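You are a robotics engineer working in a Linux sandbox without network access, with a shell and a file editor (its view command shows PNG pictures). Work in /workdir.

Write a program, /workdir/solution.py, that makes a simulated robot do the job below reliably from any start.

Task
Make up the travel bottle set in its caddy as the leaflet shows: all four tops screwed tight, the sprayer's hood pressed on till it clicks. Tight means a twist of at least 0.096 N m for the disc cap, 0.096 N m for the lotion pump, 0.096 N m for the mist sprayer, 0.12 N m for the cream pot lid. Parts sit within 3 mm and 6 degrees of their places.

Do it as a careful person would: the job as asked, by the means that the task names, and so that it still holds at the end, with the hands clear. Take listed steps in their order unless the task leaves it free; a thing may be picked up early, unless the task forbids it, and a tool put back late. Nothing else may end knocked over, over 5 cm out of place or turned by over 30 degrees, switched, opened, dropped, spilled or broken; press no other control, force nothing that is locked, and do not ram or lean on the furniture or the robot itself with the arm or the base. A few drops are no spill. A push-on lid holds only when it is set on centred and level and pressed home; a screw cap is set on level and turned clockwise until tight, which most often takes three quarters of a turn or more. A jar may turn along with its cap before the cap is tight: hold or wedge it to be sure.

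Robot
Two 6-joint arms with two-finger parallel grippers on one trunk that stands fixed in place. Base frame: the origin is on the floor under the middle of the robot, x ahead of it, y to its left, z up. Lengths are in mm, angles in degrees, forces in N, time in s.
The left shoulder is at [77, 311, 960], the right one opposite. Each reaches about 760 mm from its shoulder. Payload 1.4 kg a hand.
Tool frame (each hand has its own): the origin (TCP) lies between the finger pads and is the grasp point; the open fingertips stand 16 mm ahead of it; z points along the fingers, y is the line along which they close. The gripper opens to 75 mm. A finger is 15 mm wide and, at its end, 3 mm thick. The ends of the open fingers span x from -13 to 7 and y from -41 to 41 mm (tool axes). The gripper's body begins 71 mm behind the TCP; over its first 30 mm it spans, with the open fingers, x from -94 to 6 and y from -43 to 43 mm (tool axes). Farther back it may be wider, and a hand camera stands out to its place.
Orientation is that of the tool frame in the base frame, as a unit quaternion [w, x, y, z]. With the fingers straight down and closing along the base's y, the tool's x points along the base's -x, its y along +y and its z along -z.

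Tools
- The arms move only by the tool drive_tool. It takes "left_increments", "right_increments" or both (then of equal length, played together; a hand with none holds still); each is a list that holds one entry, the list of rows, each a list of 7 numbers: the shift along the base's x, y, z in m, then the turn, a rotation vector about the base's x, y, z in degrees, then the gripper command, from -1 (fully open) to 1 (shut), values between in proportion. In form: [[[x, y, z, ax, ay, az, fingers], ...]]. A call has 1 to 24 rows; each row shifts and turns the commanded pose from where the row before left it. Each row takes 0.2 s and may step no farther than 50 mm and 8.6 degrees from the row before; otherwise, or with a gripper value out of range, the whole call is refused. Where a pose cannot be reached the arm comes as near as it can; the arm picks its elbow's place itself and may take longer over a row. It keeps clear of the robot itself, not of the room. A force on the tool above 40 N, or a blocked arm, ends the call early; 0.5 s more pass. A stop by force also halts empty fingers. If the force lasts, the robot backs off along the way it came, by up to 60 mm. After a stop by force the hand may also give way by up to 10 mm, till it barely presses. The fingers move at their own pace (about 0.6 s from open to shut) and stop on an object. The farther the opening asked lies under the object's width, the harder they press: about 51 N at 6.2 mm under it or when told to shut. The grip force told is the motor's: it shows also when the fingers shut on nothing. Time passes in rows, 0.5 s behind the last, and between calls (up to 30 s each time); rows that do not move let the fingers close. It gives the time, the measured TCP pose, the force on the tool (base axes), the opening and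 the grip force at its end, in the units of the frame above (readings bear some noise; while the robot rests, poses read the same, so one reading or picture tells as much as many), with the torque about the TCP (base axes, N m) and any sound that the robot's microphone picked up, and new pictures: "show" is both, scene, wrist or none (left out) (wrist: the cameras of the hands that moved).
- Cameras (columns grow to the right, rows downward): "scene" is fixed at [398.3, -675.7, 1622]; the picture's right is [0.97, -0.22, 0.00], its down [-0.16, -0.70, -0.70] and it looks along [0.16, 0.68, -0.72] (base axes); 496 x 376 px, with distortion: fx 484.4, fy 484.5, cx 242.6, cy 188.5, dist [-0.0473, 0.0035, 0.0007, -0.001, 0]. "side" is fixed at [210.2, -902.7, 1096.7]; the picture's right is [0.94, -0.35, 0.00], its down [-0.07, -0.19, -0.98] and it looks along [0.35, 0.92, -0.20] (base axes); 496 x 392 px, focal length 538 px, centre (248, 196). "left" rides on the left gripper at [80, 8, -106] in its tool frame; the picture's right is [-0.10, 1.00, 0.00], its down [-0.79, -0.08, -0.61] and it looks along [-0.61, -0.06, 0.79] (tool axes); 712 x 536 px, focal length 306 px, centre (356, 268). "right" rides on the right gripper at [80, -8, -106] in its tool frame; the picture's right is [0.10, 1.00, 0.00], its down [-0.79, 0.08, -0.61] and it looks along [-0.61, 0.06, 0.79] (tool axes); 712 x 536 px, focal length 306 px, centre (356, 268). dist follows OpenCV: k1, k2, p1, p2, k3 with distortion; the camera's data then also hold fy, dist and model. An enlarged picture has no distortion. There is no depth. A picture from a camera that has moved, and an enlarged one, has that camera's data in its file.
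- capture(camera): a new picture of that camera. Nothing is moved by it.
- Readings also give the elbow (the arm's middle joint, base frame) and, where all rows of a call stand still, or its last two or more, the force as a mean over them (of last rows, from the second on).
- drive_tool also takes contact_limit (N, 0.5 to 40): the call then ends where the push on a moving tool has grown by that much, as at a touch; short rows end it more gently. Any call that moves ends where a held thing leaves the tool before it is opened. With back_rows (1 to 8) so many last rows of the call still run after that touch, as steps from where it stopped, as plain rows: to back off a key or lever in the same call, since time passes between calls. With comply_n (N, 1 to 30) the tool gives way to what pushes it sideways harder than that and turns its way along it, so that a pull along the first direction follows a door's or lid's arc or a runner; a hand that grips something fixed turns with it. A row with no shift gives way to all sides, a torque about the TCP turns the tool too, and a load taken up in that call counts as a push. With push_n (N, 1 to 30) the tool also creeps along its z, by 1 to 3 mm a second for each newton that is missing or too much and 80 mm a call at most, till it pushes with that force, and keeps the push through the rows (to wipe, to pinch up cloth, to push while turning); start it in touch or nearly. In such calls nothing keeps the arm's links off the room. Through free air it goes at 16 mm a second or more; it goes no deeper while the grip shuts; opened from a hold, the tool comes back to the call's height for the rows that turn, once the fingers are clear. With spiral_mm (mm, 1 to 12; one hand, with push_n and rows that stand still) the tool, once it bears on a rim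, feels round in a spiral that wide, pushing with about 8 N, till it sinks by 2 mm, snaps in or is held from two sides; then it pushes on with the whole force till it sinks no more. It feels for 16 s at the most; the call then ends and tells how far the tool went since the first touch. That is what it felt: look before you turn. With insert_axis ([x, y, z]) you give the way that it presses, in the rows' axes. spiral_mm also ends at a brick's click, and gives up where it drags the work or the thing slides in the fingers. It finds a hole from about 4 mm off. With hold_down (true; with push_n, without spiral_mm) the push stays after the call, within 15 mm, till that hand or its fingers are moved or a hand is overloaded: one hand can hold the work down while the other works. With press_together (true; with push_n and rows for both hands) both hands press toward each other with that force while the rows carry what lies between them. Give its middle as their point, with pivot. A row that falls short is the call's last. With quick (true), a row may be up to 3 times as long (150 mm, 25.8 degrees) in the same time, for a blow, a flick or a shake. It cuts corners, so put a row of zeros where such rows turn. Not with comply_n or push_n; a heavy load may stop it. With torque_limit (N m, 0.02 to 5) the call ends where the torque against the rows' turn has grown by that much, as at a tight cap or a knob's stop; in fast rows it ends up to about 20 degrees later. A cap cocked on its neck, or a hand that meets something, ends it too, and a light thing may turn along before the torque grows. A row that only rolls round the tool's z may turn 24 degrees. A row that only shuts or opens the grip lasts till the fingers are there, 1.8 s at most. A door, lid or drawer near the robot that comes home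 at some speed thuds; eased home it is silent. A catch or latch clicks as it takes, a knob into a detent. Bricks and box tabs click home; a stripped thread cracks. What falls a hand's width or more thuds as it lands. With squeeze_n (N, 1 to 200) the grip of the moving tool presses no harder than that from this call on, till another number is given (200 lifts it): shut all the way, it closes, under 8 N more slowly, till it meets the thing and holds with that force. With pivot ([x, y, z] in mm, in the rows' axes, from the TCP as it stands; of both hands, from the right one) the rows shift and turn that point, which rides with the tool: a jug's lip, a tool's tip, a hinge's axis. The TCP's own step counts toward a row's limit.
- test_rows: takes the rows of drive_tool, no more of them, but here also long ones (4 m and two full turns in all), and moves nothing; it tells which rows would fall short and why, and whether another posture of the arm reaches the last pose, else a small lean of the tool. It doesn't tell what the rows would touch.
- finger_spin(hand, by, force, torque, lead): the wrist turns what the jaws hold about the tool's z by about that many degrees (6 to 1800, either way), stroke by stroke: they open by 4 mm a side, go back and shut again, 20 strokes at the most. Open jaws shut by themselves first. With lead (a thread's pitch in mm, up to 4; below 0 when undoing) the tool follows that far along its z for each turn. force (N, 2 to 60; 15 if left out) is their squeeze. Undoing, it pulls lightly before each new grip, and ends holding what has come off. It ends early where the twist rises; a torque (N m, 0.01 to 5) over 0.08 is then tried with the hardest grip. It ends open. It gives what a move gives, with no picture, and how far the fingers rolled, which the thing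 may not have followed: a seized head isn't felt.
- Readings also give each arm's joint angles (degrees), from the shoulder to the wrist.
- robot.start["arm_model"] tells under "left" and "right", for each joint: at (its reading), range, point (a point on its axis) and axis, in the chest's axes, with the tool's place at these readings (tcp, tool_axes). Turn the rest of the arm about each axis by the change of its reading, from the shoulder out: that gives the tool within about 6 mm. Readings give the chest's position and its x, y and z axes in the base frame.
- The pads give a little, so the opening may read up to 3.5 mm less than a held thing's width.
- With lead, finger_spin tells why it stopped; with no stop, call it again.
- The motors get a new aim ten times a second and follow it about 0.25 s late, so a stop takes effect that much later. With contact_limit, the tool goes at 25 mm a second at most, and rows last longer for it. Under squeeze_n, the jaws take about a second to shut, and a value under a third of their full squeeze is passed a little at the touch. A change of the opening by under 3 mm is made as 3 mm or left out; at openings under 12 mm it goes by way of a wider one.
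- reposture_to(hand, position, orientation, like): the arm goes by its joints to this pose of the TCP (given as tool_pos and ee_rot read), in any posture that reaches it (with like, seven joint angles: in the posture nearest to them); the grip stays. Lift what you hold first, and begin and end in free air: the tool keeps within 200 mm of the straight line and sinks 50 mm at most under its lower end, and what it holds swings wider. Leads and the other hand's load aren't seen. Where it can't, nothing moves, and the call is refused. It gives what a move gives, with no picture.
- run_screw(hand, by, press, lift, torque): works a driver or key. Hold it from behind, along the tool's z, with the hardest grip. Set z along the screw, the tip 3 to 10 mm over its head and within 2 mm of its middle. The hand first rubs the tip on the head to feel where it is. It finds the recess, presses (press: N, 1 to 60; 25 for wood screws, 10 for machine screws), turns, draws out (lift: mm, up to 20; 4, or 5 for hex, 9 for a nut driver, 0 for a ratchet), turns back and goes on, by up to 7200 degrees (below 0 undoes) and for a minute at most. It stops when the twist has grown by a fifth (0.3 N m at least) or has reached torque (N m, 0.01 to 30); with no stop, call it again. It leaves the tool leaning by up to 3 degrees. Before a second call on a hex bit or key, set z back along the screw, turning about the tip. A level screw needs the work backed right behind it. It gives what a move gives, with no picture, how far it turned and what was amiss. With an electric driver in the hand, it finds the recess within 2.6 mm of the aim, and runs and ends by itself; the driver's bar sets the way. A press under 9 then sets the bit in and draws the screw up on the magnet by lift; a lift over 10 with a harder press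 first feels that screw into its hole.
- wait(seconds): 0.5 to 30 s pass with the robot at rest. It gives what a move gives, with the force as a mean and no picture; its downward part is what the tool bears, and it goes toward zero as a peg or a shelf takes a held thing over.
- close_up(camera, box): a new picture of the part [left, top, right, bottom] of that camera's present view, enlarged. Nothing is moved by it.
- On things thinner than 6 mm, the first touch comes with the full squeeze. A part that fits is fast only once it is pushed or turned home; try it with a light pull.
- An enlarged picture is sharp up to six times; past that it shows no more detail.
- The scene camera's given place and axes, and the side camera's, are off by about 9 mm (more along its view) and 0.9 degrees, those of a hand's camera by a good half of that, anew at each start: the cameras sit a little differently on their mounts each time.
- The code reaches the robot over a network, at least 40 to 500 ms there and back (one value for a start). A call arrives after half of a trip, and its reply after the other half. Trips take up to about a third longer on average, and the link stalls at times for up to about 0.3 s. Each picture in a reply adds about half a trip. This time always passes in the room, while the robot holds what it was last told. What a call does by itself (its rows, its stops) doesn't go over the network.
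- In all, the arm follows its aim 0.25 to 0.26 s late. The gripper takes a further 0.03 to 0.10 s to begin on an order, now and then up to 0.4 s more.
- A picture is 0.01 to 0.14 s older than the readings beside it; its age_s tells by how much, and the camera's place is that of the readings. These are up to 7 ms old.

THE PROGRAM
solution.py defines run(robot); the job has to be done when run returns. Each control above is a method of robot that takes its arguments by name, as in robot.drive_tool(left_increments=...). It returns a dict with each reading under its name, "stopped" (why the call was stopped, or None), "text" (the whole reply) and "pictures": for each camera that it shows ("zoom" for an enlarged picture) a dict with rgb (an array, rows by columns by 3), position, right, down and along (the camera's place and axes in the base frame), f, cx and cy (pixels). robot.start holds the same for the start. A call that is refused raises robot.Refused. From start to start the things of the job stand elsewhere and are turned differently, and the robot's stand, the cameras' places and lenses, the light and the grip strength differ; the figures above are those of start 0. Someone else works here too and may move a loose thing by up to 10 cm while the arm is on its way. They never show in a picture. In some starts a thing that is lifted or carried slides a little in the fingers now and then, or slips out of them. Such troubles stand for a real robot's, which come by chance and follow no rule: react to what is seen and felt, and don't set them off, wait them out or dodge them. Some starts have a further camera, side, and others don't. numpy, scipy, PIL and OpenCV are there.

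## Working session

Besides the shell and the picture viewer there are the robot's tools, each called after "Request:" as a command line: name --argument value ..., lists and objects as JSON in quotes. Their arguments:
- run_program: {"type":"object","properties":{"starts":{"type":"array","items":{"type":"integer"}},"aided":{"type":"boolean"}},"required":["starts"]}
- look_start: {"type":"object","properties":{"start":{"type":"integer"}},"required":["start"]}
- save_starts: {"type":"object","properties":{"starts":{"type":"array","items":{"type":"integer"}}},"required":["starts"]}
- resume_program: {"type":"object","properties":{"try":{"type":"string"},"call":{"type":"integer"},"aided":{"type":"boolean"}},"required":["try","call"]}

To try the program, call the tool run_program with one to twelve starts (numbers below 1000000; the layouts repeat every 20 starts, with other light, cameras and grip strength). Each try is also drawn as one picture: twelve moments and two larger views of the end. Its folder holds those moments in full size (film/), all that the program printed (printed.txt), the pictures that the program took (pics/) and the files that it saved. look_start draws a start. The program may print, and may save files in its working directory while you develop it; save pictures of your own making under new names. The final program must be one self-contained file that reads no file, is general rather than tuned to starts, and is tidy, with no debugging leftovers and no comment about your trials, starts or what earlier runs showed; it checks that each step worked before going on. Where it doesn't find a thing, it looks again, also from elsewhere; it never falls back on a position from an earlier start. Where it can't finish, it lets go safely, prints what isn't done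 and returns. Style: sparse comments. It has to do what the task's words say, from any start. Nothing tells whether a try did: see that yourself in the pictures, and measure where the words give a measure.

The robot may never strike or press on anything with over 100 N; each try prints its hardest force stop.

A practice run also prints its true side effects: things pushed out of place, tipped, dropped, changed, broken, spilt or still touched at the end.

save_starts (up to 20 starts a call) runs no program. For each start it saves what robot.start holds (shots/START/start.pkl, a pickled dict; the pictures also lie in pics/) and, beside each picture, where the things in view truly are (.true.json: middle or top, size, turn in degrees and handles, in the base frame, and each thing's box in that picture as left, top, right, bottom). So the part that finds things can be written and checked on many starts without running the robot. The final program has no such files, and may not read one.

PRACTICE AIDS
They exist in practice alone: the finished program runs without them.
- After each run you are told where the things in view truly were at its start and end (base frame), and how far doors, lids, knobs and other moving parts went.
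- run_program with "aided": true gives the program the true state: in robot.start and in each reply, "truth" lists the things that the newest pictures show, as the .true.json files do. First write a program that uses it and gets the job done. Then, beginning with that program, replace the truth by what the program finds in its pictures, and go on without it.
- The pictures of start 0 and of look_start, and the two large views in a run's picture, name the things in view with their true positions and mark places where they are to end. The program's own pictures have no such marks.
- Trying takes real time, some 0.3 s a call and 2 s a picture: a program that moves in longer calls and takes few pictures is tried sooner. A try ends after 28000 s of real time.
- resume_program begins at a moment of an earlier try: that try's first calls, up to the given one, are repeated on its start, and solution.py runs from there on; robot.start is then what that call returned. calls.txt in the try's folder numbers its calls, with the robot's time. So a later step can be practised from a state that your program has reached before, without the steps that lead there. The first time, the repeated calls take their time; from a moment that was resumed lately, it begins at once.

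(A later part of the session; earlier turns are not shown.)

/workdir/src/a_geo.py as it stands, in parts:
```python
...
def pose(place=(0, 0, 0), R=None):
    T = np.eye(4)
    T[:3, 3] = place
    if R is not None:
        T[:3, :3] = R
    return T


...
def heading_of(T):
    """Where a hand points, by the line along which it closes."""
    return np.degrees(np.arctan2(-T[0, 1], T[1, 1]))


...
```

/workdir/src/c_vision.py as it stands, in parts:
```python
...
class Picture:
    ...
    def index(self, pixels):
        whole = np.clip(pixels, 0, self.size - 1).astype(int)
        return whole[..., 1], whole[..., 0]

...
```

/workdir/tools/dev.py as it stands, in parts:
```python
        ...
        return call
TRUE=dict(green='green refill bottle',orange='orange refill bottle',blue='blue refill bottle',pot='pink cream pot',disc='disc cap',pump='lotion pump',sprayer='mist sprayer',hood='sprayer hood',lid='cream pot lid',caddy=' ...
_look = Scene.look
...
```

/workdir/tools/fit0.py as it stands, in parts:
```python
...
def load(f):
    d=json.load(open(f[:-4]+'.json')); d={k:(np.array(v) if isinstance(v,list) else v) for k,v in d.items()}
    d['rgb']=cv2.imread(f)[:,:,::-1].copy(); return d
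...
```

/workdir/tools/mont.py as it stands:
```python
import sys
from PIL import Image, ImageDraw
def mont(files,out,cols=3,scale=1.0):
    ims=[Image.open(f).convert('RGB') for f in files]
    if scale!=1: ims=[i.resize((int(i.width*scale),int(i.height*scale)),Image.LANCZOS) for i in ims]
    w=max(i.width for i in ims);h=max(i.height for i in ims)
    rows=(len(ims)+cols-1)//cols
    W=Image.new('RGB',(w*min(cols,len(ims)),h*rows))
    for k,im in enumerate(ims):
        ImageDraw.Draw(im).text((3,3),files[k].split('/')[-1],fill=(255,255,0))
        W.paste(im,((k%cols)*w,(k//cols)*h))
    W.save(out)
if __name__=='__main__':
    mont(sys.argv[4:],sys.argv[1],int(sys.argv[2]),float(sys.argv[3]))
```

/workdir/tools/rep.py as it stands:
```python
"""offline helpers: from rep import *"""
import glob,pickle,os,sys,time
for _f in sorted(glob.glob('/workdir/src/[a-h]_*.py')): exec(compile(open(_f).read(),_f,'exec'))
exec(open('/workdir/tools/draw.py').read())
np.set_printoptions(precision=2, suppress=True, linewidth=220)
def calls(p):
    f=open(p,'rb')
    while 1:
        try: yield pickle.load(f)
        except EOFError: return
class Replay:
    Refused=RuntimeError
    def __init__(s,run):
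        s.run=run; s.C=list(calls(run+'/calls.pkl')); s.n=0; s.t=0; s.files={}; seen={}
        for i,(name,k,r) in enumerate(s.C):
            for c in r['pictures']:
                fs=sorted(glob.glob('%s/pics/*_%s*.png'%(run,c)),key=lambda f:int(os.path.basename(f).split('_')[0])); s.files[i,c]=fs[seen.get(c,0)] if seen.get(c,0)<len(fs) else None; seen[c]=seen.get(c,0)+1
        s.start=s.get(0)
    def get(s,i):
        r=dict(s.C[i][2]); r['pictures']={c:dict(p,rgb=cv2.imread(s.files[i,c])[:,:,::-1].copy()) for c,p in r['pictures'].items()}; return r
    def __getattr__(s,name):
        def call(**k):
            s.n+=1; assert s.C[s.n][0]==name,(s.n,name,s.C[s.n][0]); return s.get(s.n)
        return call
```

```bash
cd /workdir && cat tools/draw.py && grep -n "STATE hood " -A70 runs/016_start7/log.txt | cut -c1-230
```

```text
def overlay(view,k=0,sc=1):
    p=view.pictures[k]; im=cv2.resize(p.rgb,None,fx=sc,fy=sc,interpolation=cv2.INTER_CUBIC); im=(255*(im/255.)**.8).astype('u1')
    P,_,_,o=view.edges(view.things)
    for q,i in zip(p.project(view.eye.camera,P)[0]*sc-.5,o):
        if abs(q).max()<3000: cv2.circle(im,(int(q[0]*16),int(q[1]*16)),10,(255,0,0) if view.things[i].match<.6 else (255,255,0),-1,cv2.LINE_AA,4)
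    return im[::-1,::-1] if view.eye.name in('left','right') else im
360:STATE hood call 406
361-PLAN lid left (np.int64(-8), 50) pot (0, 0, 45)
362-  #407 drive_tool stopped: None {'stops so far': 1}
363-  #408 drive_tool stopped: None {'stops so far': 1}
364-#409 t=642 look left innov [ 1.7   0.43 -0.86  0.18  0.06 -0.01] board:0.98/91 lid:0.68/185[ 2.6  2.1  0.  -0.   0.   0. ] 1.3s
365-      lid est-true [ 5.4 -0.   0.1] lean 0.0/0 yaw -1/-90.0 [748.0, 764.0]
366-      share lid 0.73 0.69 match 0.68
367-  #410 drive_tool stopped: None {'stops so far': 1}
368-#411 t=645 look left innov [ 0.38 -0.14  0.48 -0.06 -0.02 -0.03] board:0.25/60 lid:0.59/183[ 2.9 -0.1  0.   0.   0.  -0. ] 1.4s
369-      lid est-true [ 8.2 -0.1  0.1] lean 0.0/0 yaw -1/-90.0 [748.0, 764.0]
370-      share lid 0.54 0.41 match 0.59
371-  #412 drive_tool stopped: None {'stops so far': 1}
372-  #413 drive_tool stopped: None {'stops so far': 1}
373-  #414 drive_tool stopped: None {'stops so far': 1}
374-  #415 drive_tool stopped: None {'stops so far': 1}
375-  #416 drive_tool stopped: None {'stops so far': 1}
376-  #417 drive_tool stopped: None {'stops so far': 1}
377-  #418 drive_tool stopped: None {'stops so far': 1}
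378-#419 t=655 look left innov [ 0.36 -0.12  0.05 -0.04 -0.01 -0.  ] board:0.92/60 lid:0.31/134 1.2s
379-  #420 drive_tool stopped: None {'stops so far': 1}
380-#421 t=656 look left innov [-0.2   0.3  -1.04  0.07  0.03 -0.01] board:0.89/64 lid:0.23/137[-0.2  0.3 -1.1  0.1  0.  -0. ] 1.8s
381-      lid est-true [ 8.  -0.1 -0.3] lean 0.3/0 yaw -1/-90.0 [761.0, 778.0]
382-      hold lid match 0.23 -> 0.49 [-9.86  1.23 15.61  0.76 -8.53  0.09] (np.float64(0.6401240595098752), np.float64(0.8970456906699142))
383-  #422 drive_tool stopped: None {'stops so far': 1}
384-#423 t=662 look left innov [ 0.07 -0.07  0.21 -0.    0.01  0.02] board:1.00/23 caddy:0.94/346[-0.7 -0.4 -0.   0.   0.  -0.3] pot:0.79/244[-1.4 -0.3  0.   0.   0.   0.1] lid:0.56/149[ 0.1 -0.1  0.2  0.   0.   0. ] 0.9s
385-      caddy est-true [ 0.3 -0.2 -0.1] lean 0.1/0 yaw -1/-91.0 [748.0, 782.0]
386-      pot est-true [-0.2 -0.6  0.3] lean 0.1/0 yaw -1/-91.0 [754.0, 805.0]
387-      lid est-true [23.6 -6.8 -7. ] lean 1.4/9 yaw -13/-101.0 [819.0, 844.0]
388-      share caddy 0.68 0.32 match 0.94
389-      share pot 0.82 0.36 match 0.79
390-      hold lid match 0.56 -> 0.61 [-0.12 -0.35  0.42 -1.79 -0.56  0.39] (np.float64(0.6694347207112001), np.float64(0.5961594901093926))
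391-  #424 drive_tool stopped: None {'stops so far': 1}
392-  #425 drive_tool stopped: None {'stops so far': 1}
393-  #426 drive_tool stopped: None {'stops so far': 1}
394-  #427 drive_tool stopped: None {'stops so far': 1}
395-#428 t=667 look left innov [-0.3  -0.32 -0.69  0.01  0.08 -0.01] board:1.00/23 caddy:0.94/357[ 0.3  1.2  0.  -0.   0.   0.2] pot:0.76/158[ 0.4  1.1  0.   0.  -0.   0. ] lid:0.33/149[-0.3 -0.3 -0.7  0.   0.1 -0. ] 1.2s
396-      caddy est-true [ 0.6  0.8 -0.1] lean 0.1/0 yaw -0/-91.0 [748.0, 782.0]
397-      pot est-true [0.4 0.3 0.4] lean 0.1/0 yaw -1/-91.0 [754.0, 805.0]
398-      lid est-true [23.7 -5.1 -6.1] lean 0.3/7 yaw -13/-99.0 [813.0, 836.0]
399-      share caddy 0.68 0.36 match 0.94
400-      share pot 0.78 0.20 match 0.76
401-      hold lid match 0.33 -> 0.54 [-5.52  0.07  9.29 -3.16 -4.78  1.37] (np.float64(0.7499013384121953), np.float64(0.6948985672954247))
402-  #429 drive_tool stopped: None {'stops so far': 1}
403-#430 t=671 look left innov [ 0.9  -0.05 -0.37 -0.06 -0.04 -0.05] board:0.91/76 lid:0.52/147[ 0.9 -0.1 -0.3 -0.1 -0.  -0. ] 1.0s
404-      lid est-true [ 34.2   5.8 -12.7] lean 1.7/13 yaw 15/-73.0 [765.0, 793.0]
405-      hold lid match 0.52 -> 0.52 [-2.11  0.3   2.71  3.06 -0.93 -1.81] (np.float64(0.7585406985416748), np.float64(0.9714431189567956))
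406-  #431 drive_tool stopped: None {'stops so far': 1}
407-  #432 drive_tool stopped: None {'stops so far': 1}
408-  #433 drive_tool stopped: None {'stops so far': 1}
409-  #434 drive_tool stopped: None {'stops so far': 1}
410-  #435 drive_tool stopped: None {'stops so far': 1}
411-  #436 drive_tool stopped: None {'stops so far': 1}
412-#437 t=678 look left innov [0.15 0.22 0.13 0.04 0.03 0.  ] board:0.79/72 lid:0.51/147[0.1 0.3 0.1 0.  0.  0. ] 1.0s
413-      lid est-true [ 34.4   5.7 -12.7] lean 1.4/13 yaw 15/-73.0 [758.0, 785.0]
414-      hold lid match 0.51 -> 0.55 [-12.04  -0.54  20.62   1.01 -46.8   -3.24] (np.float64(1.1454414392644983), np.float64(0.8101562527828021))
415-  #438 drive_tool stopped: None {'stops so far': 1}
416-  #439 drive_tool stopped: None {'stops so far': 1}
417-  #440 drive_tool stopped: None {'stops so far': 1}
418-  #441 drive_tool stopped: None {'stops so far': 1}
419-  #442 drive_tool stopped: None {'stops so far': 1}
420-  #443 drive_tool stopped: None {'stops so far': 1}
421-  #444 drive_tool stopped: None {'stops so far': 1}
422-      sink -4.8 aim -3.2 [-0.87 -0.96 -0.   -1.21  0.52 -0.38] 0
423-  #445 drive_tool stopped: None {'stops so far': 1}
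424-      sink -8.0 aim -7.2 [-0.41 -2.05 -0.   -1.5   0.09 -0.38] 0
425-  #446 drive_tool stopped: None {'stops so far': 1}
426-      sink -8.4 aim -11.2 [-0.3  -2.05 -0.   -1.45 -0.02 -0.49] 0
427-  #447 drive_tool stopped: None {'stops so far': 1}
428-      sink -8.9 aim -15.2 [ 0.07 -1.41 -0.   -1.27 -0.11 -0.32] 0
429-  #448 drive_tool stopped: None {'stops so far': 1}
430-      sink -9.6 aim -8.9 [-0.24 -1.34 -0.   -1.26 -0.01 -0.36] 3
```

```bash
cd /workdir && python tools/mont.py /tmp/m.png 2 1 runs/016_start7/ov/409.jpg runs/016_start7/ov/411.jpg runs/016_start7/ov/419.jpg runs/016_start7/ov/423.jpg; python - <<'E'
import json
d=json.load(open('/workdir/shots/0/pics/000_scene.true.json')) if False else None
import glob
f=glob.glob('/workdir/shots/0/**/*true.json',recursive=True); print(f)
d=json.load(open(f[0]))
for t in (d['things'] if isinstance(d,dict) else d): print(t)
E
```

```text
['/workdir/shots/0/pics/000_side.true.json', '/workdir/shots/0/pics/000_scene.true.json', '/workdir/shots/0/pics/000_right.true.json', '/workdir/shots/0/pics/000_left.true.json']
{'name': 'green refill bottle', 'centre': [500.0, 235.0, 792.0], 'size': [34.0, 34.0, 89.0], 'yaw': -90.0, 'tilt': 0, 'foot_top_z': [748.0, 837.0], 'box': [176, 200, 192, 241]}
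{'name': 'orange refill bottle', 'centre': [500.0, 160.0, 792.0], 'size': [34.0, 34.0, 89.0], 'yaw': -90.0, 'tilt': 0, 'foot_top_z': [748.0, 837.0], 'box': [184, 207, 201, 251]}
{'name': 'blue refill bottle', 'centre': [500.0, 85.0, 792.0], 'size': [34.0, 34.0, 89.0], 'yaw': -90.0, 'tilt': 0, 'foot_top_z': [748.0, 837.0], 'box': [194, 215, 214, 262]}
{'name': 'pink cream pot', 'centre': [500.0, 5.0, 773.0], 'size': [42.0, 42.0, 51.0], 'yaw': -90.0, 'tilt': 0, 'foot_top_z': [748.0, 799.0], 'box': [203, 243, 230, 276]}
{'name': 'disc cap', 'centre': [490.0, -75.0, 760.0], 'size': [26.0, 26.0, 24.0], 'yaw': -90.0, 'tilt': 0, 'foot_top_z': [748.0, 772.0], 'box': [218, 272, 233, 291]}
{'name': 'lotion pump', 'centre': [656.0, -110.0, 803.0], 'size': [26.0, 33.0, 98.0], 'yaw': -90.0, 'tilt': 0, 'foot_top_z': [754.0, 851.0], 'box': [313, 225, 331, 248]}
{'name': 'mist sprayer', 'centre': [660.0, -185.0, 802.0], 'size': [26.0, 26.0, 97.0], 'yaw': -90.0, 'tilt': 0, 'foot_top_z': [754.0, 851.0], 'box': [338, 236, 355, 262]}
{'name': 'sprayer hood', 'centre': [555.0, -185.0, 761.0], 'size': [26.0, 26.0, 26.0], 'yaw': 180.0, 'tilt': 0, 'foot_top_z': [748.0, 773.0], 'box': [278, 289, 295, 310]}
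{'name': 'cream pot lid', 'centre': [480.0, -160.0, 756.0], 'size': [42.0, 42.0, 16.0], 'yaw': -90.0, 'tilt': 0, 'foot_top_z': [748.0, 764.0], 'box': [223, 293, 250, 313]}
{'name': 'hair towel', 'centre': [576.0, 576.0, 763.0], 'corners': [[682.0, 479.0, 748.0], [667.0, 660.0, 745.0], [465.0, 712.0, 745.0], [480.0, 556.0, 754.0]], 'top_z': 810.0, 'own_corners': [[556.0, 567.0, 745.0], [682.0, 479.0, 748.0], [667.0, 660.0, 745.0], [465.0, 712.0, 745.0]], 'lies_open': 0.33, 'box': [136, 183, 227, 211]}
```

View /tmp/m.png

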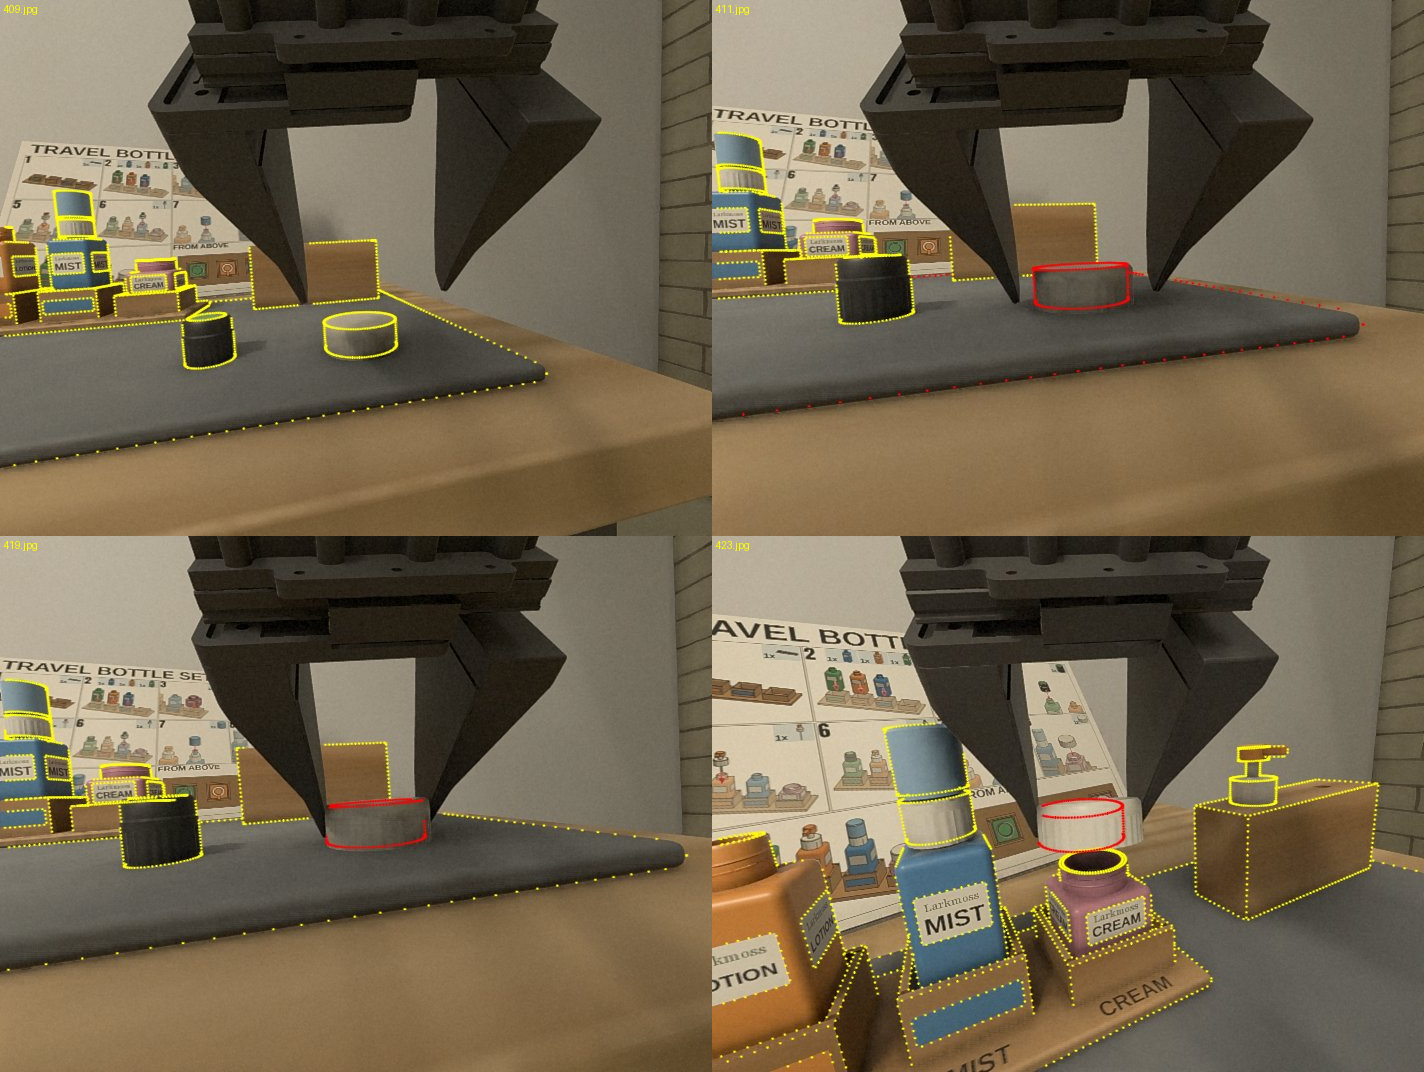

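```bash
cd /workdir && grep -n "capture" runs/016_start7/calls.txt | sed -n '1,3p'; ls runs/016_start7/pics | tail -40 | head -20; cat > /tmp/t3.py <<'E'
import sys; sys.path.insert(0,'/workdir/tools')
from rep import *
R=Replay('/workdir/runs/016_start7')
ims=[]
for n,c in ((409,(360,335)),(411,(370,288)),(419,(375,288)),(423,(378,288))):
    im=R.get(n)['pictures']['left']['rgb'][::-1,::-1]
    im=im[c[1]-45:c[1]+45,c[0]-75:c[0]+75]
    ims.append(cv2.resize((255*(im/255.)**.6).astype('u1'),None,fx=5,fy=5,interpolation=cv2.INTER_CUBIC))
cv2.imwrite('/tmp/m.png',np.vstack([np.hstack(ims[:2]),np.hstack(ims[2:])])[:,:,::-1])
E
python /tmp/t3.py
```

```text
3:3 5.1 s capture
5:5 7.7 s capture
8:8 12.9 s capture
451_left.json
451_left.png
453_left.json
453_left.png
461_left.json
461_left.png
464_left.json
464_left.png
466_left.json
466_left.png
471_left.json
471_left.png
473_left.json
473_left.png
480_left.json
480_left.png
497_left.json
497_left.png
501_left.json
501_left.png
```

View /tmp/m.png

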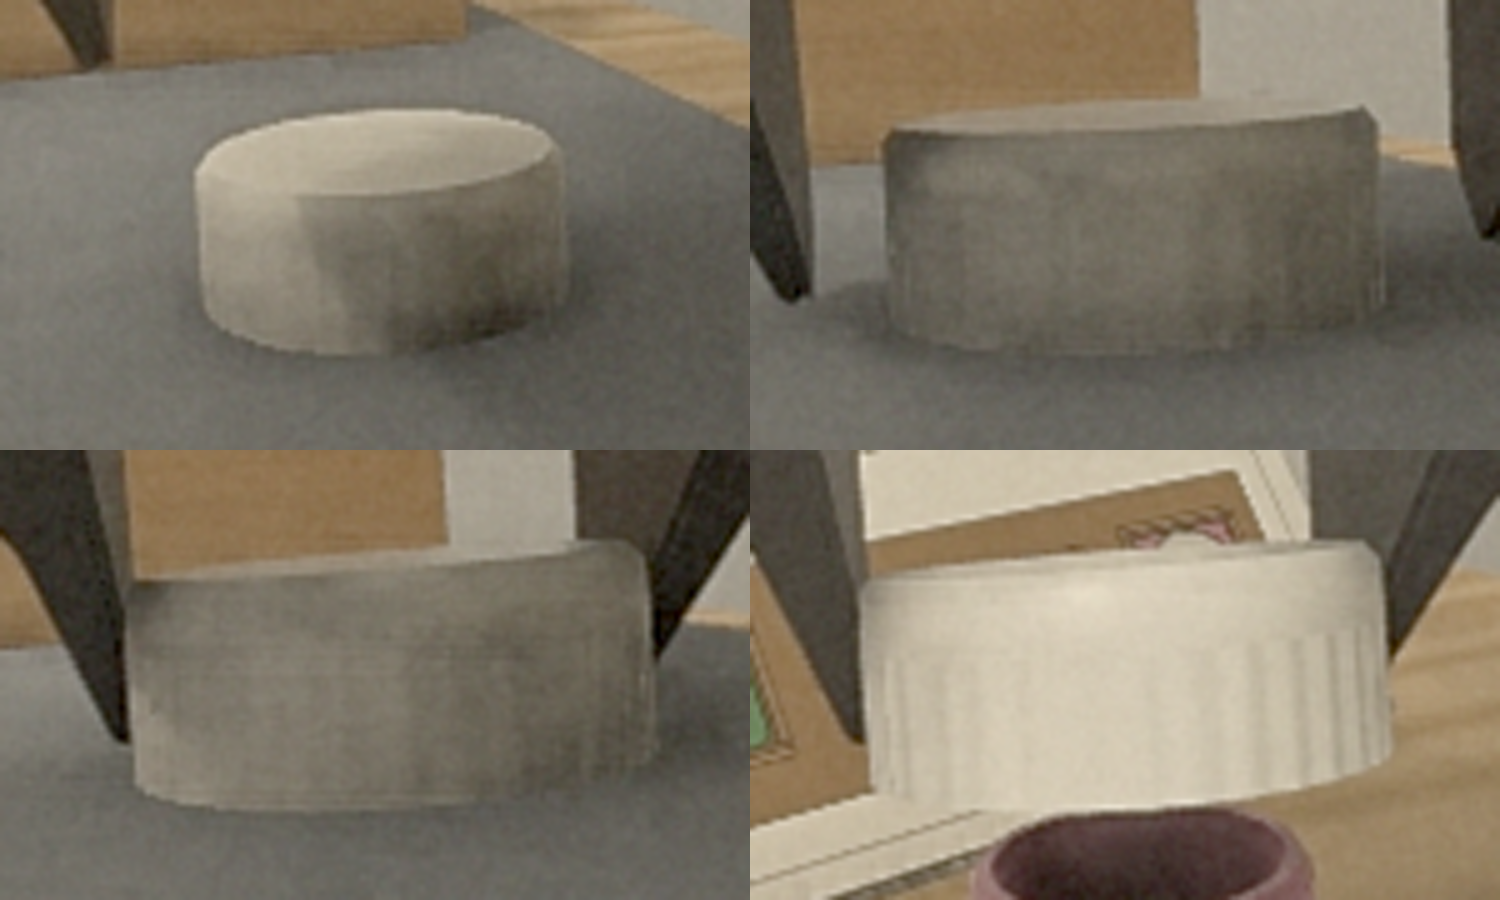

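```bash
cd /workdir && grep -n "PLAN sprayer" -A400 runs/016_start0/log.txt | grep -E "sprayer est|sink|landed|stroke|total|hold|TIGHT|blue est" | cut -c1-210 | head -90
```

```text
195-      sprayer est-true [-1.4 -0.4 -0.5] lean 0.0/0 yaw 4/-90.0 [754.0, 851.0]
198-      sprayer est-true [ 0.4 -0.  -0.5] lean 0.0/0 yaw 4/-90.0 [754.0, 851.0]
202-      sprayer est-true [-2.6  0.7 -1.2] lean 0.6/0 yaw 4/-90.0 [818.0, 915.0]
203-      hold sprayer match 0.74 -> 0.71 [-0.32  0.05  0.17  0.09 -0.7  -0.22] (np.float64(0.8141418552460291), np.float64(-0.2276119292634436))
206-      blue est-true [-0.1  0.9  0.4] lean 0.1/0 yaw 0/-91.0 [754.0, 843.0]
207-      sprayer est-true [-2.3 -2.2 -1. ] lean 0.3/1 yaw 55/-39.0 [854.0, 951.0]
210-      hold sprayer match 0.58 -> 0.56 [ 8.06  0.81 19.39  0.9  79.55 -3.71] (np.float64(0.5142701941467399), np.float64(0.38393478050649116))
213-      blue est-true [-0.4  1.5  0.4] lean 0.1/0 yaw 0/-91.0 [754.0, 843.0]
214-      sprayer est-true [-2.2 -1.4 -1.3] lean 0.1/1 yaw 56/-38.0 [848.0, 945.0]
217-      hold sprayer match 0.60 -> 0.57 [ 6.82  1.   17.52 -1.94 78.91 -3.32] (np.float64(0.505187397697637), np.float64(0.3344896393830351))
218-      sink 80.0 aim 72.0 [ 1.23  0.87  0.    0.21 -0.39 -0.07] 0
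219-      sink 60.2 aim 80.0 [-8.39 -4.62  0.   -2.02  3.47 -0.07] 3
220-      sink 61.7 aim 56.2 [ 0.09  0.17  0.   -0.08 -0.08 -0.11] 0
221-      sink 43.4 aim 61.7 [-8.12 -4.87  0.   -2.    3.37 -0.28] 3
224-      blue est-true [-0.4  0.6 -0.4] lean 0.1/2 yaw 1/-90.0 [754.0, 844.0]
225-      sprayer est-true [-2.  -2.5 -0.4] lean 0.3/2 yaw 56/-56.0 [793.0, 891.0]
228-      hold sprayer match 0.47 -> 0.70 [ 0.64  0.11 -0.05  0.91 -1.48  0.1 ] (np.float64(0.818857113536535), np.float64(-0.3169442895262308))
229-      sink 6.9 aim 4.2 [ 0.29  0.15  0.    0.05  0.09 -0.2 ] 0
230-      sink 7.2 aim 0.2 [ 0.86  0.72  0.    0.2  -0.19 -0.06] 0
231-      sink 6.2 aim 7.2 [-0.89 -0.52  0.   -0.42  0.25  0.18] 3
232-      sink 4.5 aim 6.2 [-0.87 -0.47  0.   -0.52  0.48  0.15] 4.5
233-   landed sprayer 14.3
236-      blue est-true [2.3 3.1 0.3] lean 0.1/0 yaw 1/-90.0 [754.0, 843.0]
237-      sprayer est-true [-0.5 -1.1  1.2] lean 0.6/1 yaw 53/-59.0 [853.0, 950.0]
240-      hold sprayer match 0.66 -> 0.43 [ 7.36  0.48 16.65  0.4  78.89 -3.02] (np.float64(0.49541300092784385), np.float64(0.2979784358887537))
243-      blue est-true [0.2 0.5 0.4] lean 0.1/0 yaw 1/-90.0 [754.0, 843.0]
244-      sprayer est-true [-1.8 -1.4 -0.8] lean 0.1/1 yaw 53/-59.0 [848.0, 946.0]
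247-      hold sprayer match 0.66 -> 0.54 [ 7.11  0.78 19.99  0.67 79.81 -3.46] (np.float64(0.5105062764689018), np.float64(0.4062255496783161))
248-      sink 64.1 aim 64.8 [-0.7   0.19  0.   -0.04  0.13  0.21] 0
249-      sink 56.1 aim 60.8 [-0.69 -0.02  0.   -0.07  0.35  0.1 ] 0
250-      sink 53.9 aim 56.8 [-0.7   0.01  0.   -0.09  0.27  0.14] 0
253-      blue est-true [-0.4 -0.   0.3] lean 0.1/0 yaw 0/-90.0 [754.0, 843.0]
254-      sprayer est-true [-1.7 -2.4 -1. ] lean 0.2/1 yaw 53/-59.0 [791.0, 888.0]
257-      hold sprayer match 0.74 -> 0.85 [ 0.18  0.08  0.05  0.45 -1.59 -0.17] (np.float64(0.8052829838416244), np.float64(-0.39177275521393484))
258-      sink 3.7 aim 4.2 [-0.    0.28  0.   -0.16  0.04 -0.09] 0
259-      sink 0.5 aim 0.2 [-0.77 -0.19  0.   -0.16  0.21 -0.14] 0
260-      sink -0.1 aim -3.8 [-0.31  0.01 -0.   -0.13  0.12 -0.13] 0
261-      sink -0.6 aim -7.8 [ 0.07  0.21 -0.   -0.06 -0.03 -0.11] 0
262-      sink -1.9 aim -0.6 [-0.43  0.26 -0.   -0.03  0.09  0.02] 3
263-      sink -3.8 aim -1.9 [-0.61  0.13 -0.    0.33  0.17  0.15] 4.5
264-   landed sprayer -0.8
266-   stroke sprayer 50.0 [0.   0.04 0.01] base 0.05 24.9 17.3
269-      blue est-true [1.1 0.5 0.3] lean 0.0/0 yaw -2/-93.0 [754.0, 843.0]
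270-      sprayer est-true [ 1.1  0.4 -0.6] lean 0.0/0 yaw 0/-108.0 [776.0, 873.0]
276-      sprayer est-true [ 0.1  0.1 -0.7] lean 0.1/0 yaw 0/-108.0 [776.0, 873.0]
279-      sprayer est-true [ 0.2  0.3 -0.5] lean 0.1/0 yaw 0/-108.0 [776.0, 873.0]
281-   total 50.0 height 82.6 yaw 2 caddy [649.41 105.19 724.71] -0.912807113162555
282-   stroke sprayer 92.5 [-0.01  0.02 -0.04  0.01 -0.04] base 0.05 24.9 38.5
285-      sprayer est-true [ 0.1 -0.  -0.3] lean 0.1/0 yaw -93/161.0 [776.0, 873.0]
288-   total 142.5 height 81.8 yaw -90 caddy [649.32 105.02 724.71] -0.8849936021737128
289-   stroke sprayer 92.5 [0.02 0.   0.   0.02 0.05] base 0.05 24.7 37.1
292-      sprayer est-true [-0.2 -0.5 -0. ] lean 0.1/0 yaw 176/70.0 [775.0, 872.0]
295-   total 235.0 height 81.1 yaw 177 caddy [649.33 104.39 724.71] -0.9640521450093357
296-   stroke sprayer 92.5 [0.02 0.02 0.   0.03 0.01] base 0.06 24.7 37.8
299-      sprayer est-true [-0.   0.  -0.8] lean 0.1/0 yaw 83/-23.0 [774.0, 871.0]
302-   total 327.5 height 80.3 yaw 85 caddy [649.09 104.85 724.72] -0.8883865180950198
303-   stroke sprayer 92.5 [ 0.   -0.01  0.    0.02  0.01] base 0.06 24.9 38.2
306-      sprayer est-true [ 0.3  1.3 -0.5] lean 0.1/0 yaw -10/-115.0 [773.0, 870.0]
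309-   total 420.0 height 79.6 yaw -8 caddy [649.46 106.08 724.72] -0.7336373162019562
310-   stroke sprayer 92.5 [-0.02  0.02  0.   -0.01 -0.02] base 0.06 24.9 39.5
313-      sprayer est-true [-0.   0.  -0.4] lean 0.1/0 yaw -102/153.0 [773.0, 870.0]
316-   total 512.5 height 78.7 yaw -100 caddy [649.16 105.1  724.72] -0.9587530357864282
317-   stroke sprayer 77.5 [0.05 0.07 0.14 0.14 0.19 0.18 0.18 0.11 0.18 0.24] base 0.07 24.9 37.6
320-      blue est-true [ 0.2 -0.6  0.3] lean 0.0/0 yaw -2/-92.0 [754.0, 843.0]
321-      sprayer est-true [ 0.2 -0.7 -0.3] lean 0.0/0 yaw -179/81.0 [772.0, 869.0]
325-TIGHT sprayer True 590.0 height 77.8 caddy [649.24 105.62 724.71] -1.4423780172028
337-      hold hood match 0.82 -> 0.94 [ 1.47 -0.37 -3.21  0.58  0.39 -0.33] (np.float64(0.7400758963990933), np.float64(0.5658890171066691))
340-      blue est-true [2.8 0.6 0.3] lean 0.1/0 yaw -0/-92.0 [754.0, 843.0]
342-      sprayer est-true [2.9 0.6 0.7] lean 0.1/0 yaw -178/81.0 [772.0, 869.0]
360-    if self.check_hold(arm, *bases):
362-  File "solution.py", line 1391, in check_hold
```

```bash
cd /workdir && cat runs/016_start6/log.txt | cut -c1-200 | head -20; ls runs/016_start6/ov; python tools/mont.py /tmp/m.png 3 0.7 runs/016_start6/ov/*.jpg
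```

```text
#13 t=20 look left innov [22.07 27.49 14.37  1.18  3.4  -1.67] board:0.94/231 4.4s
#15 t=25 look left innov [ 0.56 -1.9   1.28 -0.24  0.04  0.15] board:0.91/187 2.8s
#17 t=28 look left innov [ 0.45 -0.82 -1.12  0.19  0.08 -0.16] board:0.74/160 2.2s
#20 t=36 look right innov [13.67 37.09 20.96  2.75 -5.35 -2.4 ] board:0.98/232 3.8s
#22 t=41 look right innov [-3.13 -1.66 -4.64 -0.43  0.3   0.14] board:0.39/188 3.2s
#24 t=44 look right innov [ 1.49  0.38 -0.08 -0.3  -0.01 -0.  ] board:0.38/157 4.1s
Traceback (most recent call last):
  File "solution.py", line 1702, in run
    try: f(Spy(robot))
         ~^^^^^^^^^^^^
  File "solution.py", line 1714, in run
    S=Job(robot); S.calibrate(); S.survey()
                                 ~~~~~~~~^^
  File "solution.py", line 1239, in survey
    raise Trouble(f'the {thing.name} was not found')
<run_path>.Trouble: the disc was not found

013.jpg
015.jpg
017.jpg
020.jpg
022.jpg
024.jpg
```

View /tmp/m.png

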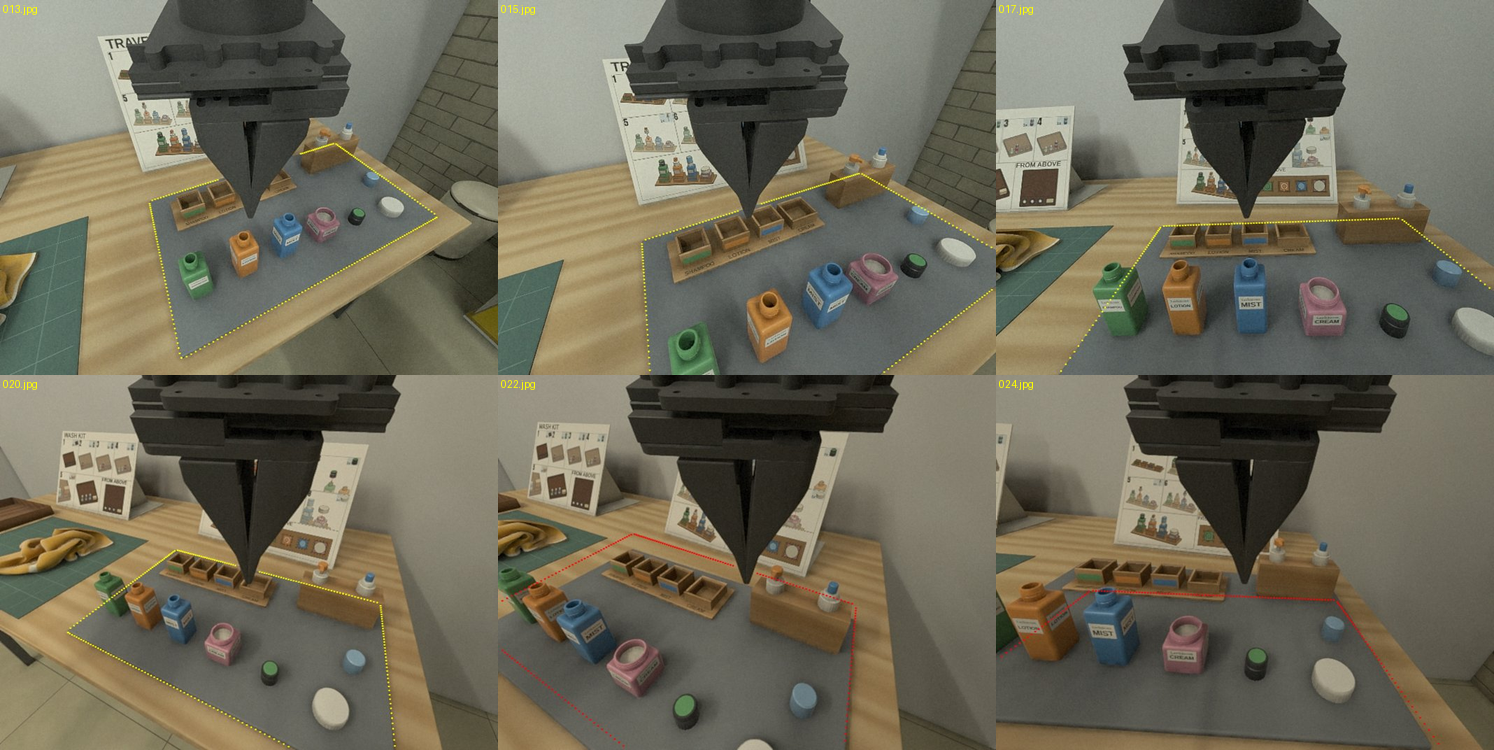

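```bash
cd /workdir && grep -E "stroke" runs/016_start{3,5,7}/log.txt runs/015_start{2,4}/log.txt | awk 'length>95' | cut -c1-200; cat > /tmp/t4.py <<'E'
import sys; sys.path.insert(0,'/workdir/tools')
from rep import *
import re
for run in ('016_start0','016_start7'):
    L=open('/workdir/runs/%s/log.txt'%run).read(); i=L.index('TIGHT'); n=int(re.findall(r'#(\d+) t=',L[:i])[-1])
    C=list(calls('/workdir/runs/%s/calls.pkl'%run)); print(run,n)
    for k in range(n-24,n+1):
        name,kw,r=C[k]
        if name!='drive_tool': print(k,name); continue
        tr=r.get('truth'); tr=tr['things'] if isinstance(tr,dict) else tr
        w,x,y,z=r['left_ee_rot']; T=pose(r['left_tool_pos'],Rotation.from_quat([x,y,z,w]).as_matrix())
        print(k,r['left_tool_pos'],'hd %.1f'%heading_of(T),r['left_contact_force'],r['left_ft_torque'],r['left_opening'],[(d['name'][:4],d['centre'],d['yaw']) for d in tr or [] if d['name'] in('mist sprayer','blue refill bottle','bottle caddy')][:3] if k==n-1 else '')
E
python /tmp/t4.py; tail -5 runs/016_start0/calls.txt; cat runs/016_start0/printed.txt | head
```

```text
runs/016_start3/log.txt:   stroke sprayer 97.5 [ 0.    0.01 -0.01 -0.01  0.  ] base 0.05 24.8 34.3
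runs/016_start3/log.txt:   stroke sprayer 97.5 [ 0.   -0.02 -0.03  0.    0.04] base 0.05 24.8 34.5
runs/016_start3/log.txt:   stroke sprayer 97.5 [ 0.01 -0.01  0.    0.03  0.04] base 0.05 24.8 34.6
runs/016_start3/log.txt:   stroke sprayer 97.5 [-0.01  0.02  0.01 -0.03  0.  ] base 0.05 24.8 34.1
runs/016_start3/log.txt:   stroke sprayer 97.5 [ 0.01  0.01  0.01  0.02 -0.03] base 0.05 24.8 34.2
runs/016_start3/log.txt:   stroke sprayer 97.5 [ 0.    0.    0.04 -0.01 -0.01] base 0.05 24.8 34.2
runs/016_start3/log.txt:   stroke sprayer 87.5 [ 0.02 -0.01  0.02 -0.02  0.05  0.07  0.13  0.13  0.14  0.1   0.13  0.13  0.16  0.3 ] base 0.06 24.8 34.8
runs/016_start5/log.txt:   stroke sprayer 102.5 [ 0.    0.01  0.03  0.03 -0.06 -0.02] base 0.05 25.1 33.8
runs/016_start5/log.txt:   stroke sprayer 102.5 [ 0.02  0.01 -0.01  0.03  0.03 -0.01] base 0.06 24.6 32.9
runs/016_start5/log.txt:   stroke sprayer 102.5 [-0.03 -0.02 -0.01  0.01  0.02 -0.02] base 0.05 24.8 33.4
runs/016_start5/log.txt:   stroke sprayer 105.0 [ 0.   -0.03  0.    0.03  0.01  0.02] base 0.05 25.1 33.4
runs/016_start5/log.txt:   stroke sprayer 105.0 [-0.01  0.    0.03  0.01  0.   -0.02] base 0.05 24.8 33.5
runs/016_start5/log.txt:   stroke sprayer 105.0 [-0.03  0.    0.   -0.01 -0.03  0.    0.04] base 0.05 25.1 33.5
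runs/016_start5/log.txt:   stroke sprayer 70.0 [ 0.    0.   -0.02  0.02  0.07  0.17  0.14  0.12  0.16  0.31] base 0.05 24.8 32.7
runs/016_start7/log.txt:   stroke sprayer 97.5 [ 0.01  0.02 -0.02 -0.01  0.03] base 0.05 24.9 37.2
runs/016_start7/log.txt:   stroke sprayer 97.5 [ 0.02 -0.05  0.    0.01 -0.02] base 0.05 24.9 37.0
runs/016_start7/log.txt:   stroke sprayer 97.5 [-0.01 -0.01 -0.02 -0.02 -0.05] base 0.05 24.9 36.8
runs/016_start7/log.txt:   stroke sprayer 97.5 [ 0.    0.   -0.02 -0.03  0.06] base 0.05 24.9 37.3
runs/016_start7/log.txt:   stroke sprayer 97.5 [ 0.02 -0.01 -0.02 -0.02  0.01 -0.01  0.    0.08  0.05  0.08  0.14] base 0.05 24.9 36.5
runs/015_start4/log.txt:   stroke disc 107.5 [ 0.01  0.03 -0.01 -0.01  0.02 -0.03  0.01  0.01  0.03 -0.    0.02  0.   -0.03] base 0.06 25.4 18.7
runs/015_start4/log.txt:   stroke disc 107.5 [-0.03  0.03 -0.01  0.    0.01  0.01 -0.03 -0.01  0.01  0.01 -0.01 -0.01 -0.01] base 0.05 24.6 39.8
runs/015_start4/log.txt:   stroke disc 110 [ 0.03  0.03 -0.02  0.01 -0.02  0.    0.02 -0.02  0.04  0.    0.03] base 0.05 24.8 38.9
runs/015_start4/log.txt:   stroke disc 110 [ 0.   -0.01  0.01  0.04  0.02  0.   -0.02 -0.01  0.04  0.02 -0.01] base 0.05 24.8 38.6
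runs/015_start4/log.txt:   stroke disc 110 [-0.01 -0.02  0.01  0.   -0.03  0.01  0.02  0.01 -0.01  0.    0.04] base 0.05 24.6 36.0
runs/015_start4/log.txt:   stroke disc 110 [ 0.   -0.04  0.01  0.    0.01 -0.01  0.01 -0.01  0.01  0.02  0.  ] base 0.05 25.1 37.9
runs/015_start4/log.txt:   stroke disc 80.0 [ 0.01  0.01 -0.02  0.03  0.02  0.1   0.1   0.14  0.14  0.12  0.15  0.14  0.17  0.28] base 0.06 24.6 35.5
runs/015_start4/log.txt:   stroke pump 80 [-0.03 -0.03 -0.01  0.03  0.01 -0.03  0.02  0.  ] base 0.05 25.1 19.5
runs/015_start4/log.txt:   stroke pump 75.0 [ 0.    0.02  0.   -0.01 -0.01  0.01  0.    0.    0.03] base 0.05 24.8 39.5
runs/015_start4/log.txt:   stroke pump 120 [ 0.02  0.    0.01 -0.04  0.    0.   -0.03  0.02  0.01 -0.01  0.05 -0.05] base 0.05 24.8 34.8
runs/015_start4/log.txt:   stroke pump 107.5 [-0.01  0.   -0.05 -0.07  0.01  0.   -0.03 -0.01  0.03 -0.02  0.01  0.    0.02] base 0.05 25.1 39.7
runs/015_start4/log.txt:   stroke pump 120 [-0.02 -0.03  0.01 -0.02  0.02 -0.01  0.02 -0.03 -0.01 -0.04  0.02 -0.05] base 0.05 25.1 35.3
runs/015_start4/log.txt:   stroke pump 120 [ 0.   -0.03  0.01  0.    0.    0.   -0.05  0.    0.03 -0.04 -0.01  0.  ] base 0.05 24.8 39.8
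runs/015_start4/log.txt:   stroke pump 112.5 [ 0.04  0.02 -0.06 -0.05  0.02 -0.01 -0.05 -0.01  0.08  0.07  0.08  0.13  0.14  0.14  0.18  0.15  0.26  0.34] base 0.05 24.8 40.7
016_start0 402
378 [652.4, 82.3, 853.3] hd -68.4 [-6.0, 0.7, 0.1] [-0.02, -0.03, 0.02] 24.9 
379 [652.7, 82.6, 853.6] hd -68.4 [-1.0, -0.6, 0.6] [-0.03, -0.03, -0.02] 47.9 
380 [647.3, 73.7, 855.5] hd 23.7 [-5.2, 2.7, 0.8] [-0.03, -0.01, -0.06] 47.9 
381 capture
382 [647.9, 72.4, 857.1] hd 23.6 [-2.2, 2.1, -0.3] [-0.01, -0.01, 0.01] 47.9 
383 [647.9, 72.4, 857.2] hd 23.6 [-1.3, 1.5, -0.4] [-0.03, -0.02, -0.03] 47.9 
384 [647.9, 72.3, 857.2] hd 23.6 [-1.2, 0.5, 0.2] [0.02, 0.0, 0.0] 47.9 
385 [647.9, 72.3, 857.2] hd 23.6 [-1.8, 0.5, 1.1] [0.01, -0.02, 0.0] 47.9 
386 [647.9, 72.3, 857.2] hd 23.6 [-1.3, 1.2, 0.1] [-0.02, -0.04, -0.02] 47.9 
387 [647.9, 72.2, 857.2] hd 23.6 [-1.8, 1.3, 0.8] [0.0, 0.0, -0.02] 47.9 
388 [647.9, 72.4, 852.6] hd 24.0 [0.5, -0.8, 0.1] [-0.03, 0.01, -0.01] 24.9 
389 [648.5, 76.8, 853.9] hd 4.4 [5.7, -4.2, 0.8] [0.04, 0.04, 0.11] 24.9 
390 [649.2, 79.0, 854.1] hd -15.5 [2.0, -1.6, 0.7] [0.06, -0.06, 0.13] 24.9 
391 [649.8, 80.9, 852.8] hd -35.2 [-3.3, -0.2, 1.2] [-0.01, -0.23, 0.2] 24.9 
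392 [649.8, 81.3, 853.1] hd -37.5 [-1.3, -1.8, 2.3] [0.02, -0.08, 0.2] 24.9 
393 [650.2, 81.4, 853.3] hd -40.1 [2.6, -1.4, 2.6] [-0.01, -0.03, 0.25] 24.9 
394 [650.4, 81.8, 852.9] hd -42.6 [-2.2, 0.0, 1.5] [-0.01, -0.07, 0.24] 24.9 
395 [650.3, 81.9, 852.4] hd -45.4 [-3.1, -0.2, 1.2] [0.0, -0.15, 0.24] 24.9 
396 [650.5, 81.4, 852.1] hd -48.0 [-0.7, -0.4, 2.9] [-0.05, -0.09, 0.17] 24.9 
397 [651.1, 82.1, 852.4] hd -49.9 [-2.7, -0.4, 1.5] [-0.02, -0.15, 0.25] 24.9 
398 [651.5, 82.0, 852.3] hd -52.1 [-2.4, 0.6, 2.0] [-0.01, -0.16, 0.31] 24.9 
399 [651.8, 82.1, 853.2] hd -51.9 [1.5, 0.2, 1.8] [0.05, -0.02, 0.15] 24.9 
400 [652.5, 81.2, 853.8] hd -51.9 [1.9, -0.3, 0.4] [-0.02, 0.0, -0.02] 47.9 
401 [626.6, 114.8, 888.6] hd -51.7 [2.2, -1.0, -0.4] [0.0, 0.01, 0.04] 47.9 [('blue', [652.0, 80.0, 798.0], -92.0), ('mist', [652.0, 80.0, 820.0], 81.0), ('bott', [653.0, 111.0, 765.0], -91.0)]
402 capture
016_start7 314
290 [649.2, 75.3, 853.3] hd 9.8 [4.5, -2.6, 2.5] [0.0, 0.1, 0.07] 24.9 
291 [649.9, 76.6, 852.6] hd 0.2 [5.4, -3.1, 0.0] [0.07, 0.03, 0.04] 24.9 
292 [650.5, 77.4, 851.6] hd -9.9 [2.6, -1.4, 1.1] [0.01, 0.02, 0.03] 24.9 
293 [651.0, 78.1, 850.6] hd -19.9 [-1.3, -0.8, 0.1] [-0.06, -0.09, 0.03] 24.9 
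294 [650.8, 78.9, 849.7] hd -29.9 [-0.7, -0.6, 1.5] [-0.01, -0.14, 0.06] 24.9 
295 [652.5, 79.7, 848.6] hd -40.0 [-2.7, 0.0, 1.5] [-0.04, -0.08, 0.04] 24.9 
296 [653.0, 80.3, 848.1] hd -49.9 [-1.4, -0.4, 1.5] [-0.07, -0.07, 0.05] 24.9 
297 [654.5, 80.4, 847.2] hd -60.2 [-3.1, -0.7, 1.3] [-0.01, -0.06, 0.13] 24.9 
298 [654.9, 80.3, 848.0] hd -62.5 [3.8, -1.0, 2.2] [0.06, 0.03, 0.1] 24.9 
299 [654.6, 80.7, 847.1] hd -65.1 [-4.9, -0.4, 1.2] [0.0, -0.02, 0.13] 24.9 
300 [655.1, 80.2, 846.9] hd -67.4 [-2.2, -0.3, 1.8] [-0.02, 0.02, 0.19] 24.9 
301 [655.6, 80.0, 847.2] hd -67.3 [-6.7, 0.8, -0.7] [0.03, -0.1, 0.07] 24.9 
302 [655.5, 80.1, 847.0] hd -67.3 [-1.9, -0.6, 0.7] [0.02, -0.01, 0.01] 47.9 
303 [647.1, 70.8, 851.7] hd 29.5 [3.4, -1.6, -0.4] [0.0, 0.07, -0.06] 47.9 
304 capture
305 [649.3, 71.8, 856.5] hd 29.3 [6.0, -4.7, 0.1] [0.04, 0.01, 0.0] 47.9 
306 [649.1, 70.7, 854.8] hd 29.3 [1.6, -1.6, -0.3] [0.0, 0.01, 0.04] 47.9 
307 [648.1, 71.4, 854.1] hd 29.2 [1.9, -1.4, 0.3] [-0.01, -0.01, -0.02] 47.9 
308 [648.1, 71.3, 855.5] hd 29.5 [-0.7, 0.3, -0.1] [-0.02, 0.03, 0.01] 24.9 
309 [648.1, 74.3, 852.4] hd 20.5 [-2.5, -0.2, 0.8] [0.01, 0.03, 0.27] 24.9 
310 [647.5, 75.0, 852.7] hd 18.4 [2.7, -2.4, 1.4] [0.03, 0.02, 0.41] 24.9 
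311 [647.6, 75.6, 853.6] hd 18.8 [3.2, -2.7, 0.0] [0.07, 0.04, 0.14] 24.9 
312 [647.0, 75.5, 852.8] hd 18.7 [-0.1, -0.3, -0.1] [-0.03, -0.02, -0.01] 47.9 
313 [602.1, 61.8, 884.0] hd 18.6 [2.7, -2.7, -0.9] [0.02, -0.02, -0.01] 47.9 [('blue', [654.0, 79.0, 798.0], -93.0), ('mist', [654.0, 79.0, 819.0], -50.0), ('bott', [654.0, 111.0, 765.0], -91.0)]
314 capture
416 620.9 s capture
417 622.4 s drive_tool
418 622.7 s capture
419 629.0 s drive_tool
420 629.2 s capture
~~~~~~~^^^^^^^^^^^^^
  File "solution.py", line 1391, in check_hold
    view = self.watch(arm, *things).freeze()
           ~~~~~~~~~~^^^^^^^^^^^^^^
  File "solution.py", line 1286, in watch
    raise Trouble(f'the {thing.name} is not where it was')
<run_path>.Trouble: the caddy is not where it was
```

```bash
cd /workdir && ls runs/014_start2/film runs/013_start2/film; for r in 013_start2 014_start2 016_start7 016_start0; do python - <<E
import sys; sys.path.insert(0,'/workdir/tools')
from rep import *
C=list(calls('/workdir/runs/$r/calls.pkl'))
for n,k,r in C[::-1]:
    tr=r.get('truth')
    if tr:
        tr=tr['things'] if isinstance(tr,dict) else tr
        d=[d for d in tr if d['name']=='bottle caddy']
        if d: print('$r',d[0]); break
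E
done; python -c "
from PIL import Image
im=Image.open('/workdir/runs/014_start2/film.png'); print(im.size)"
```

```text
runs/013_start2/film:
00_238s.png
01_266s.png
02_281s.png
03_314s.png
04_349s.png
05_388s.png
06_408s.png
07_453s.png
08_503s.png
09_559s.png
10_589s.png
11_624s.png

runs/014_start2/film:
00_238s.png
01_252s.png
02_281s.png
03_297s.png
04_314s.png
05_331s.png
06_368s.png
07_390s.png
08_412s.png
09_433s.png
10_483s.png
11_484s.png
013_start2 {'name': 'bottle caddy', 'centre': [668.0, 188.0, 770.0], 'size': [270.0, 80.0, 34.0], 'yaw': -62.0, 'tilt': 2, 'foot_top_z': [747.0, 792.0]}
014_start2 {'name': 'bottle caddy', 'centre': [609.0, 124.0, 765.0], 'size': [270.0, 80.0, 34.0], 'yaw': -119.0, 'tilt': 0, 'foot_top_z': [748.0, 782.0]}
016_start7 {'name': 'bottle caddy', 'centre': [654.0, 111.0, 765.0], 'size': [270.0, 80.0, 34.0], 'yaw': -91.0, 'tilt': 0, 'foot_top_z': [748.0, 782.0]}
016_start0 {'name': 'bottle caddy', 'centre': [653.0, 111.0, 765.0], 'size': [270.0, 80.0, 34.0], 'yaw': -91.0, 'tilt': 0, 'foot_top_z': [748.0, 782.0]}
(1280, 1000)
```

View /workdir/runs/014_start2/film.png

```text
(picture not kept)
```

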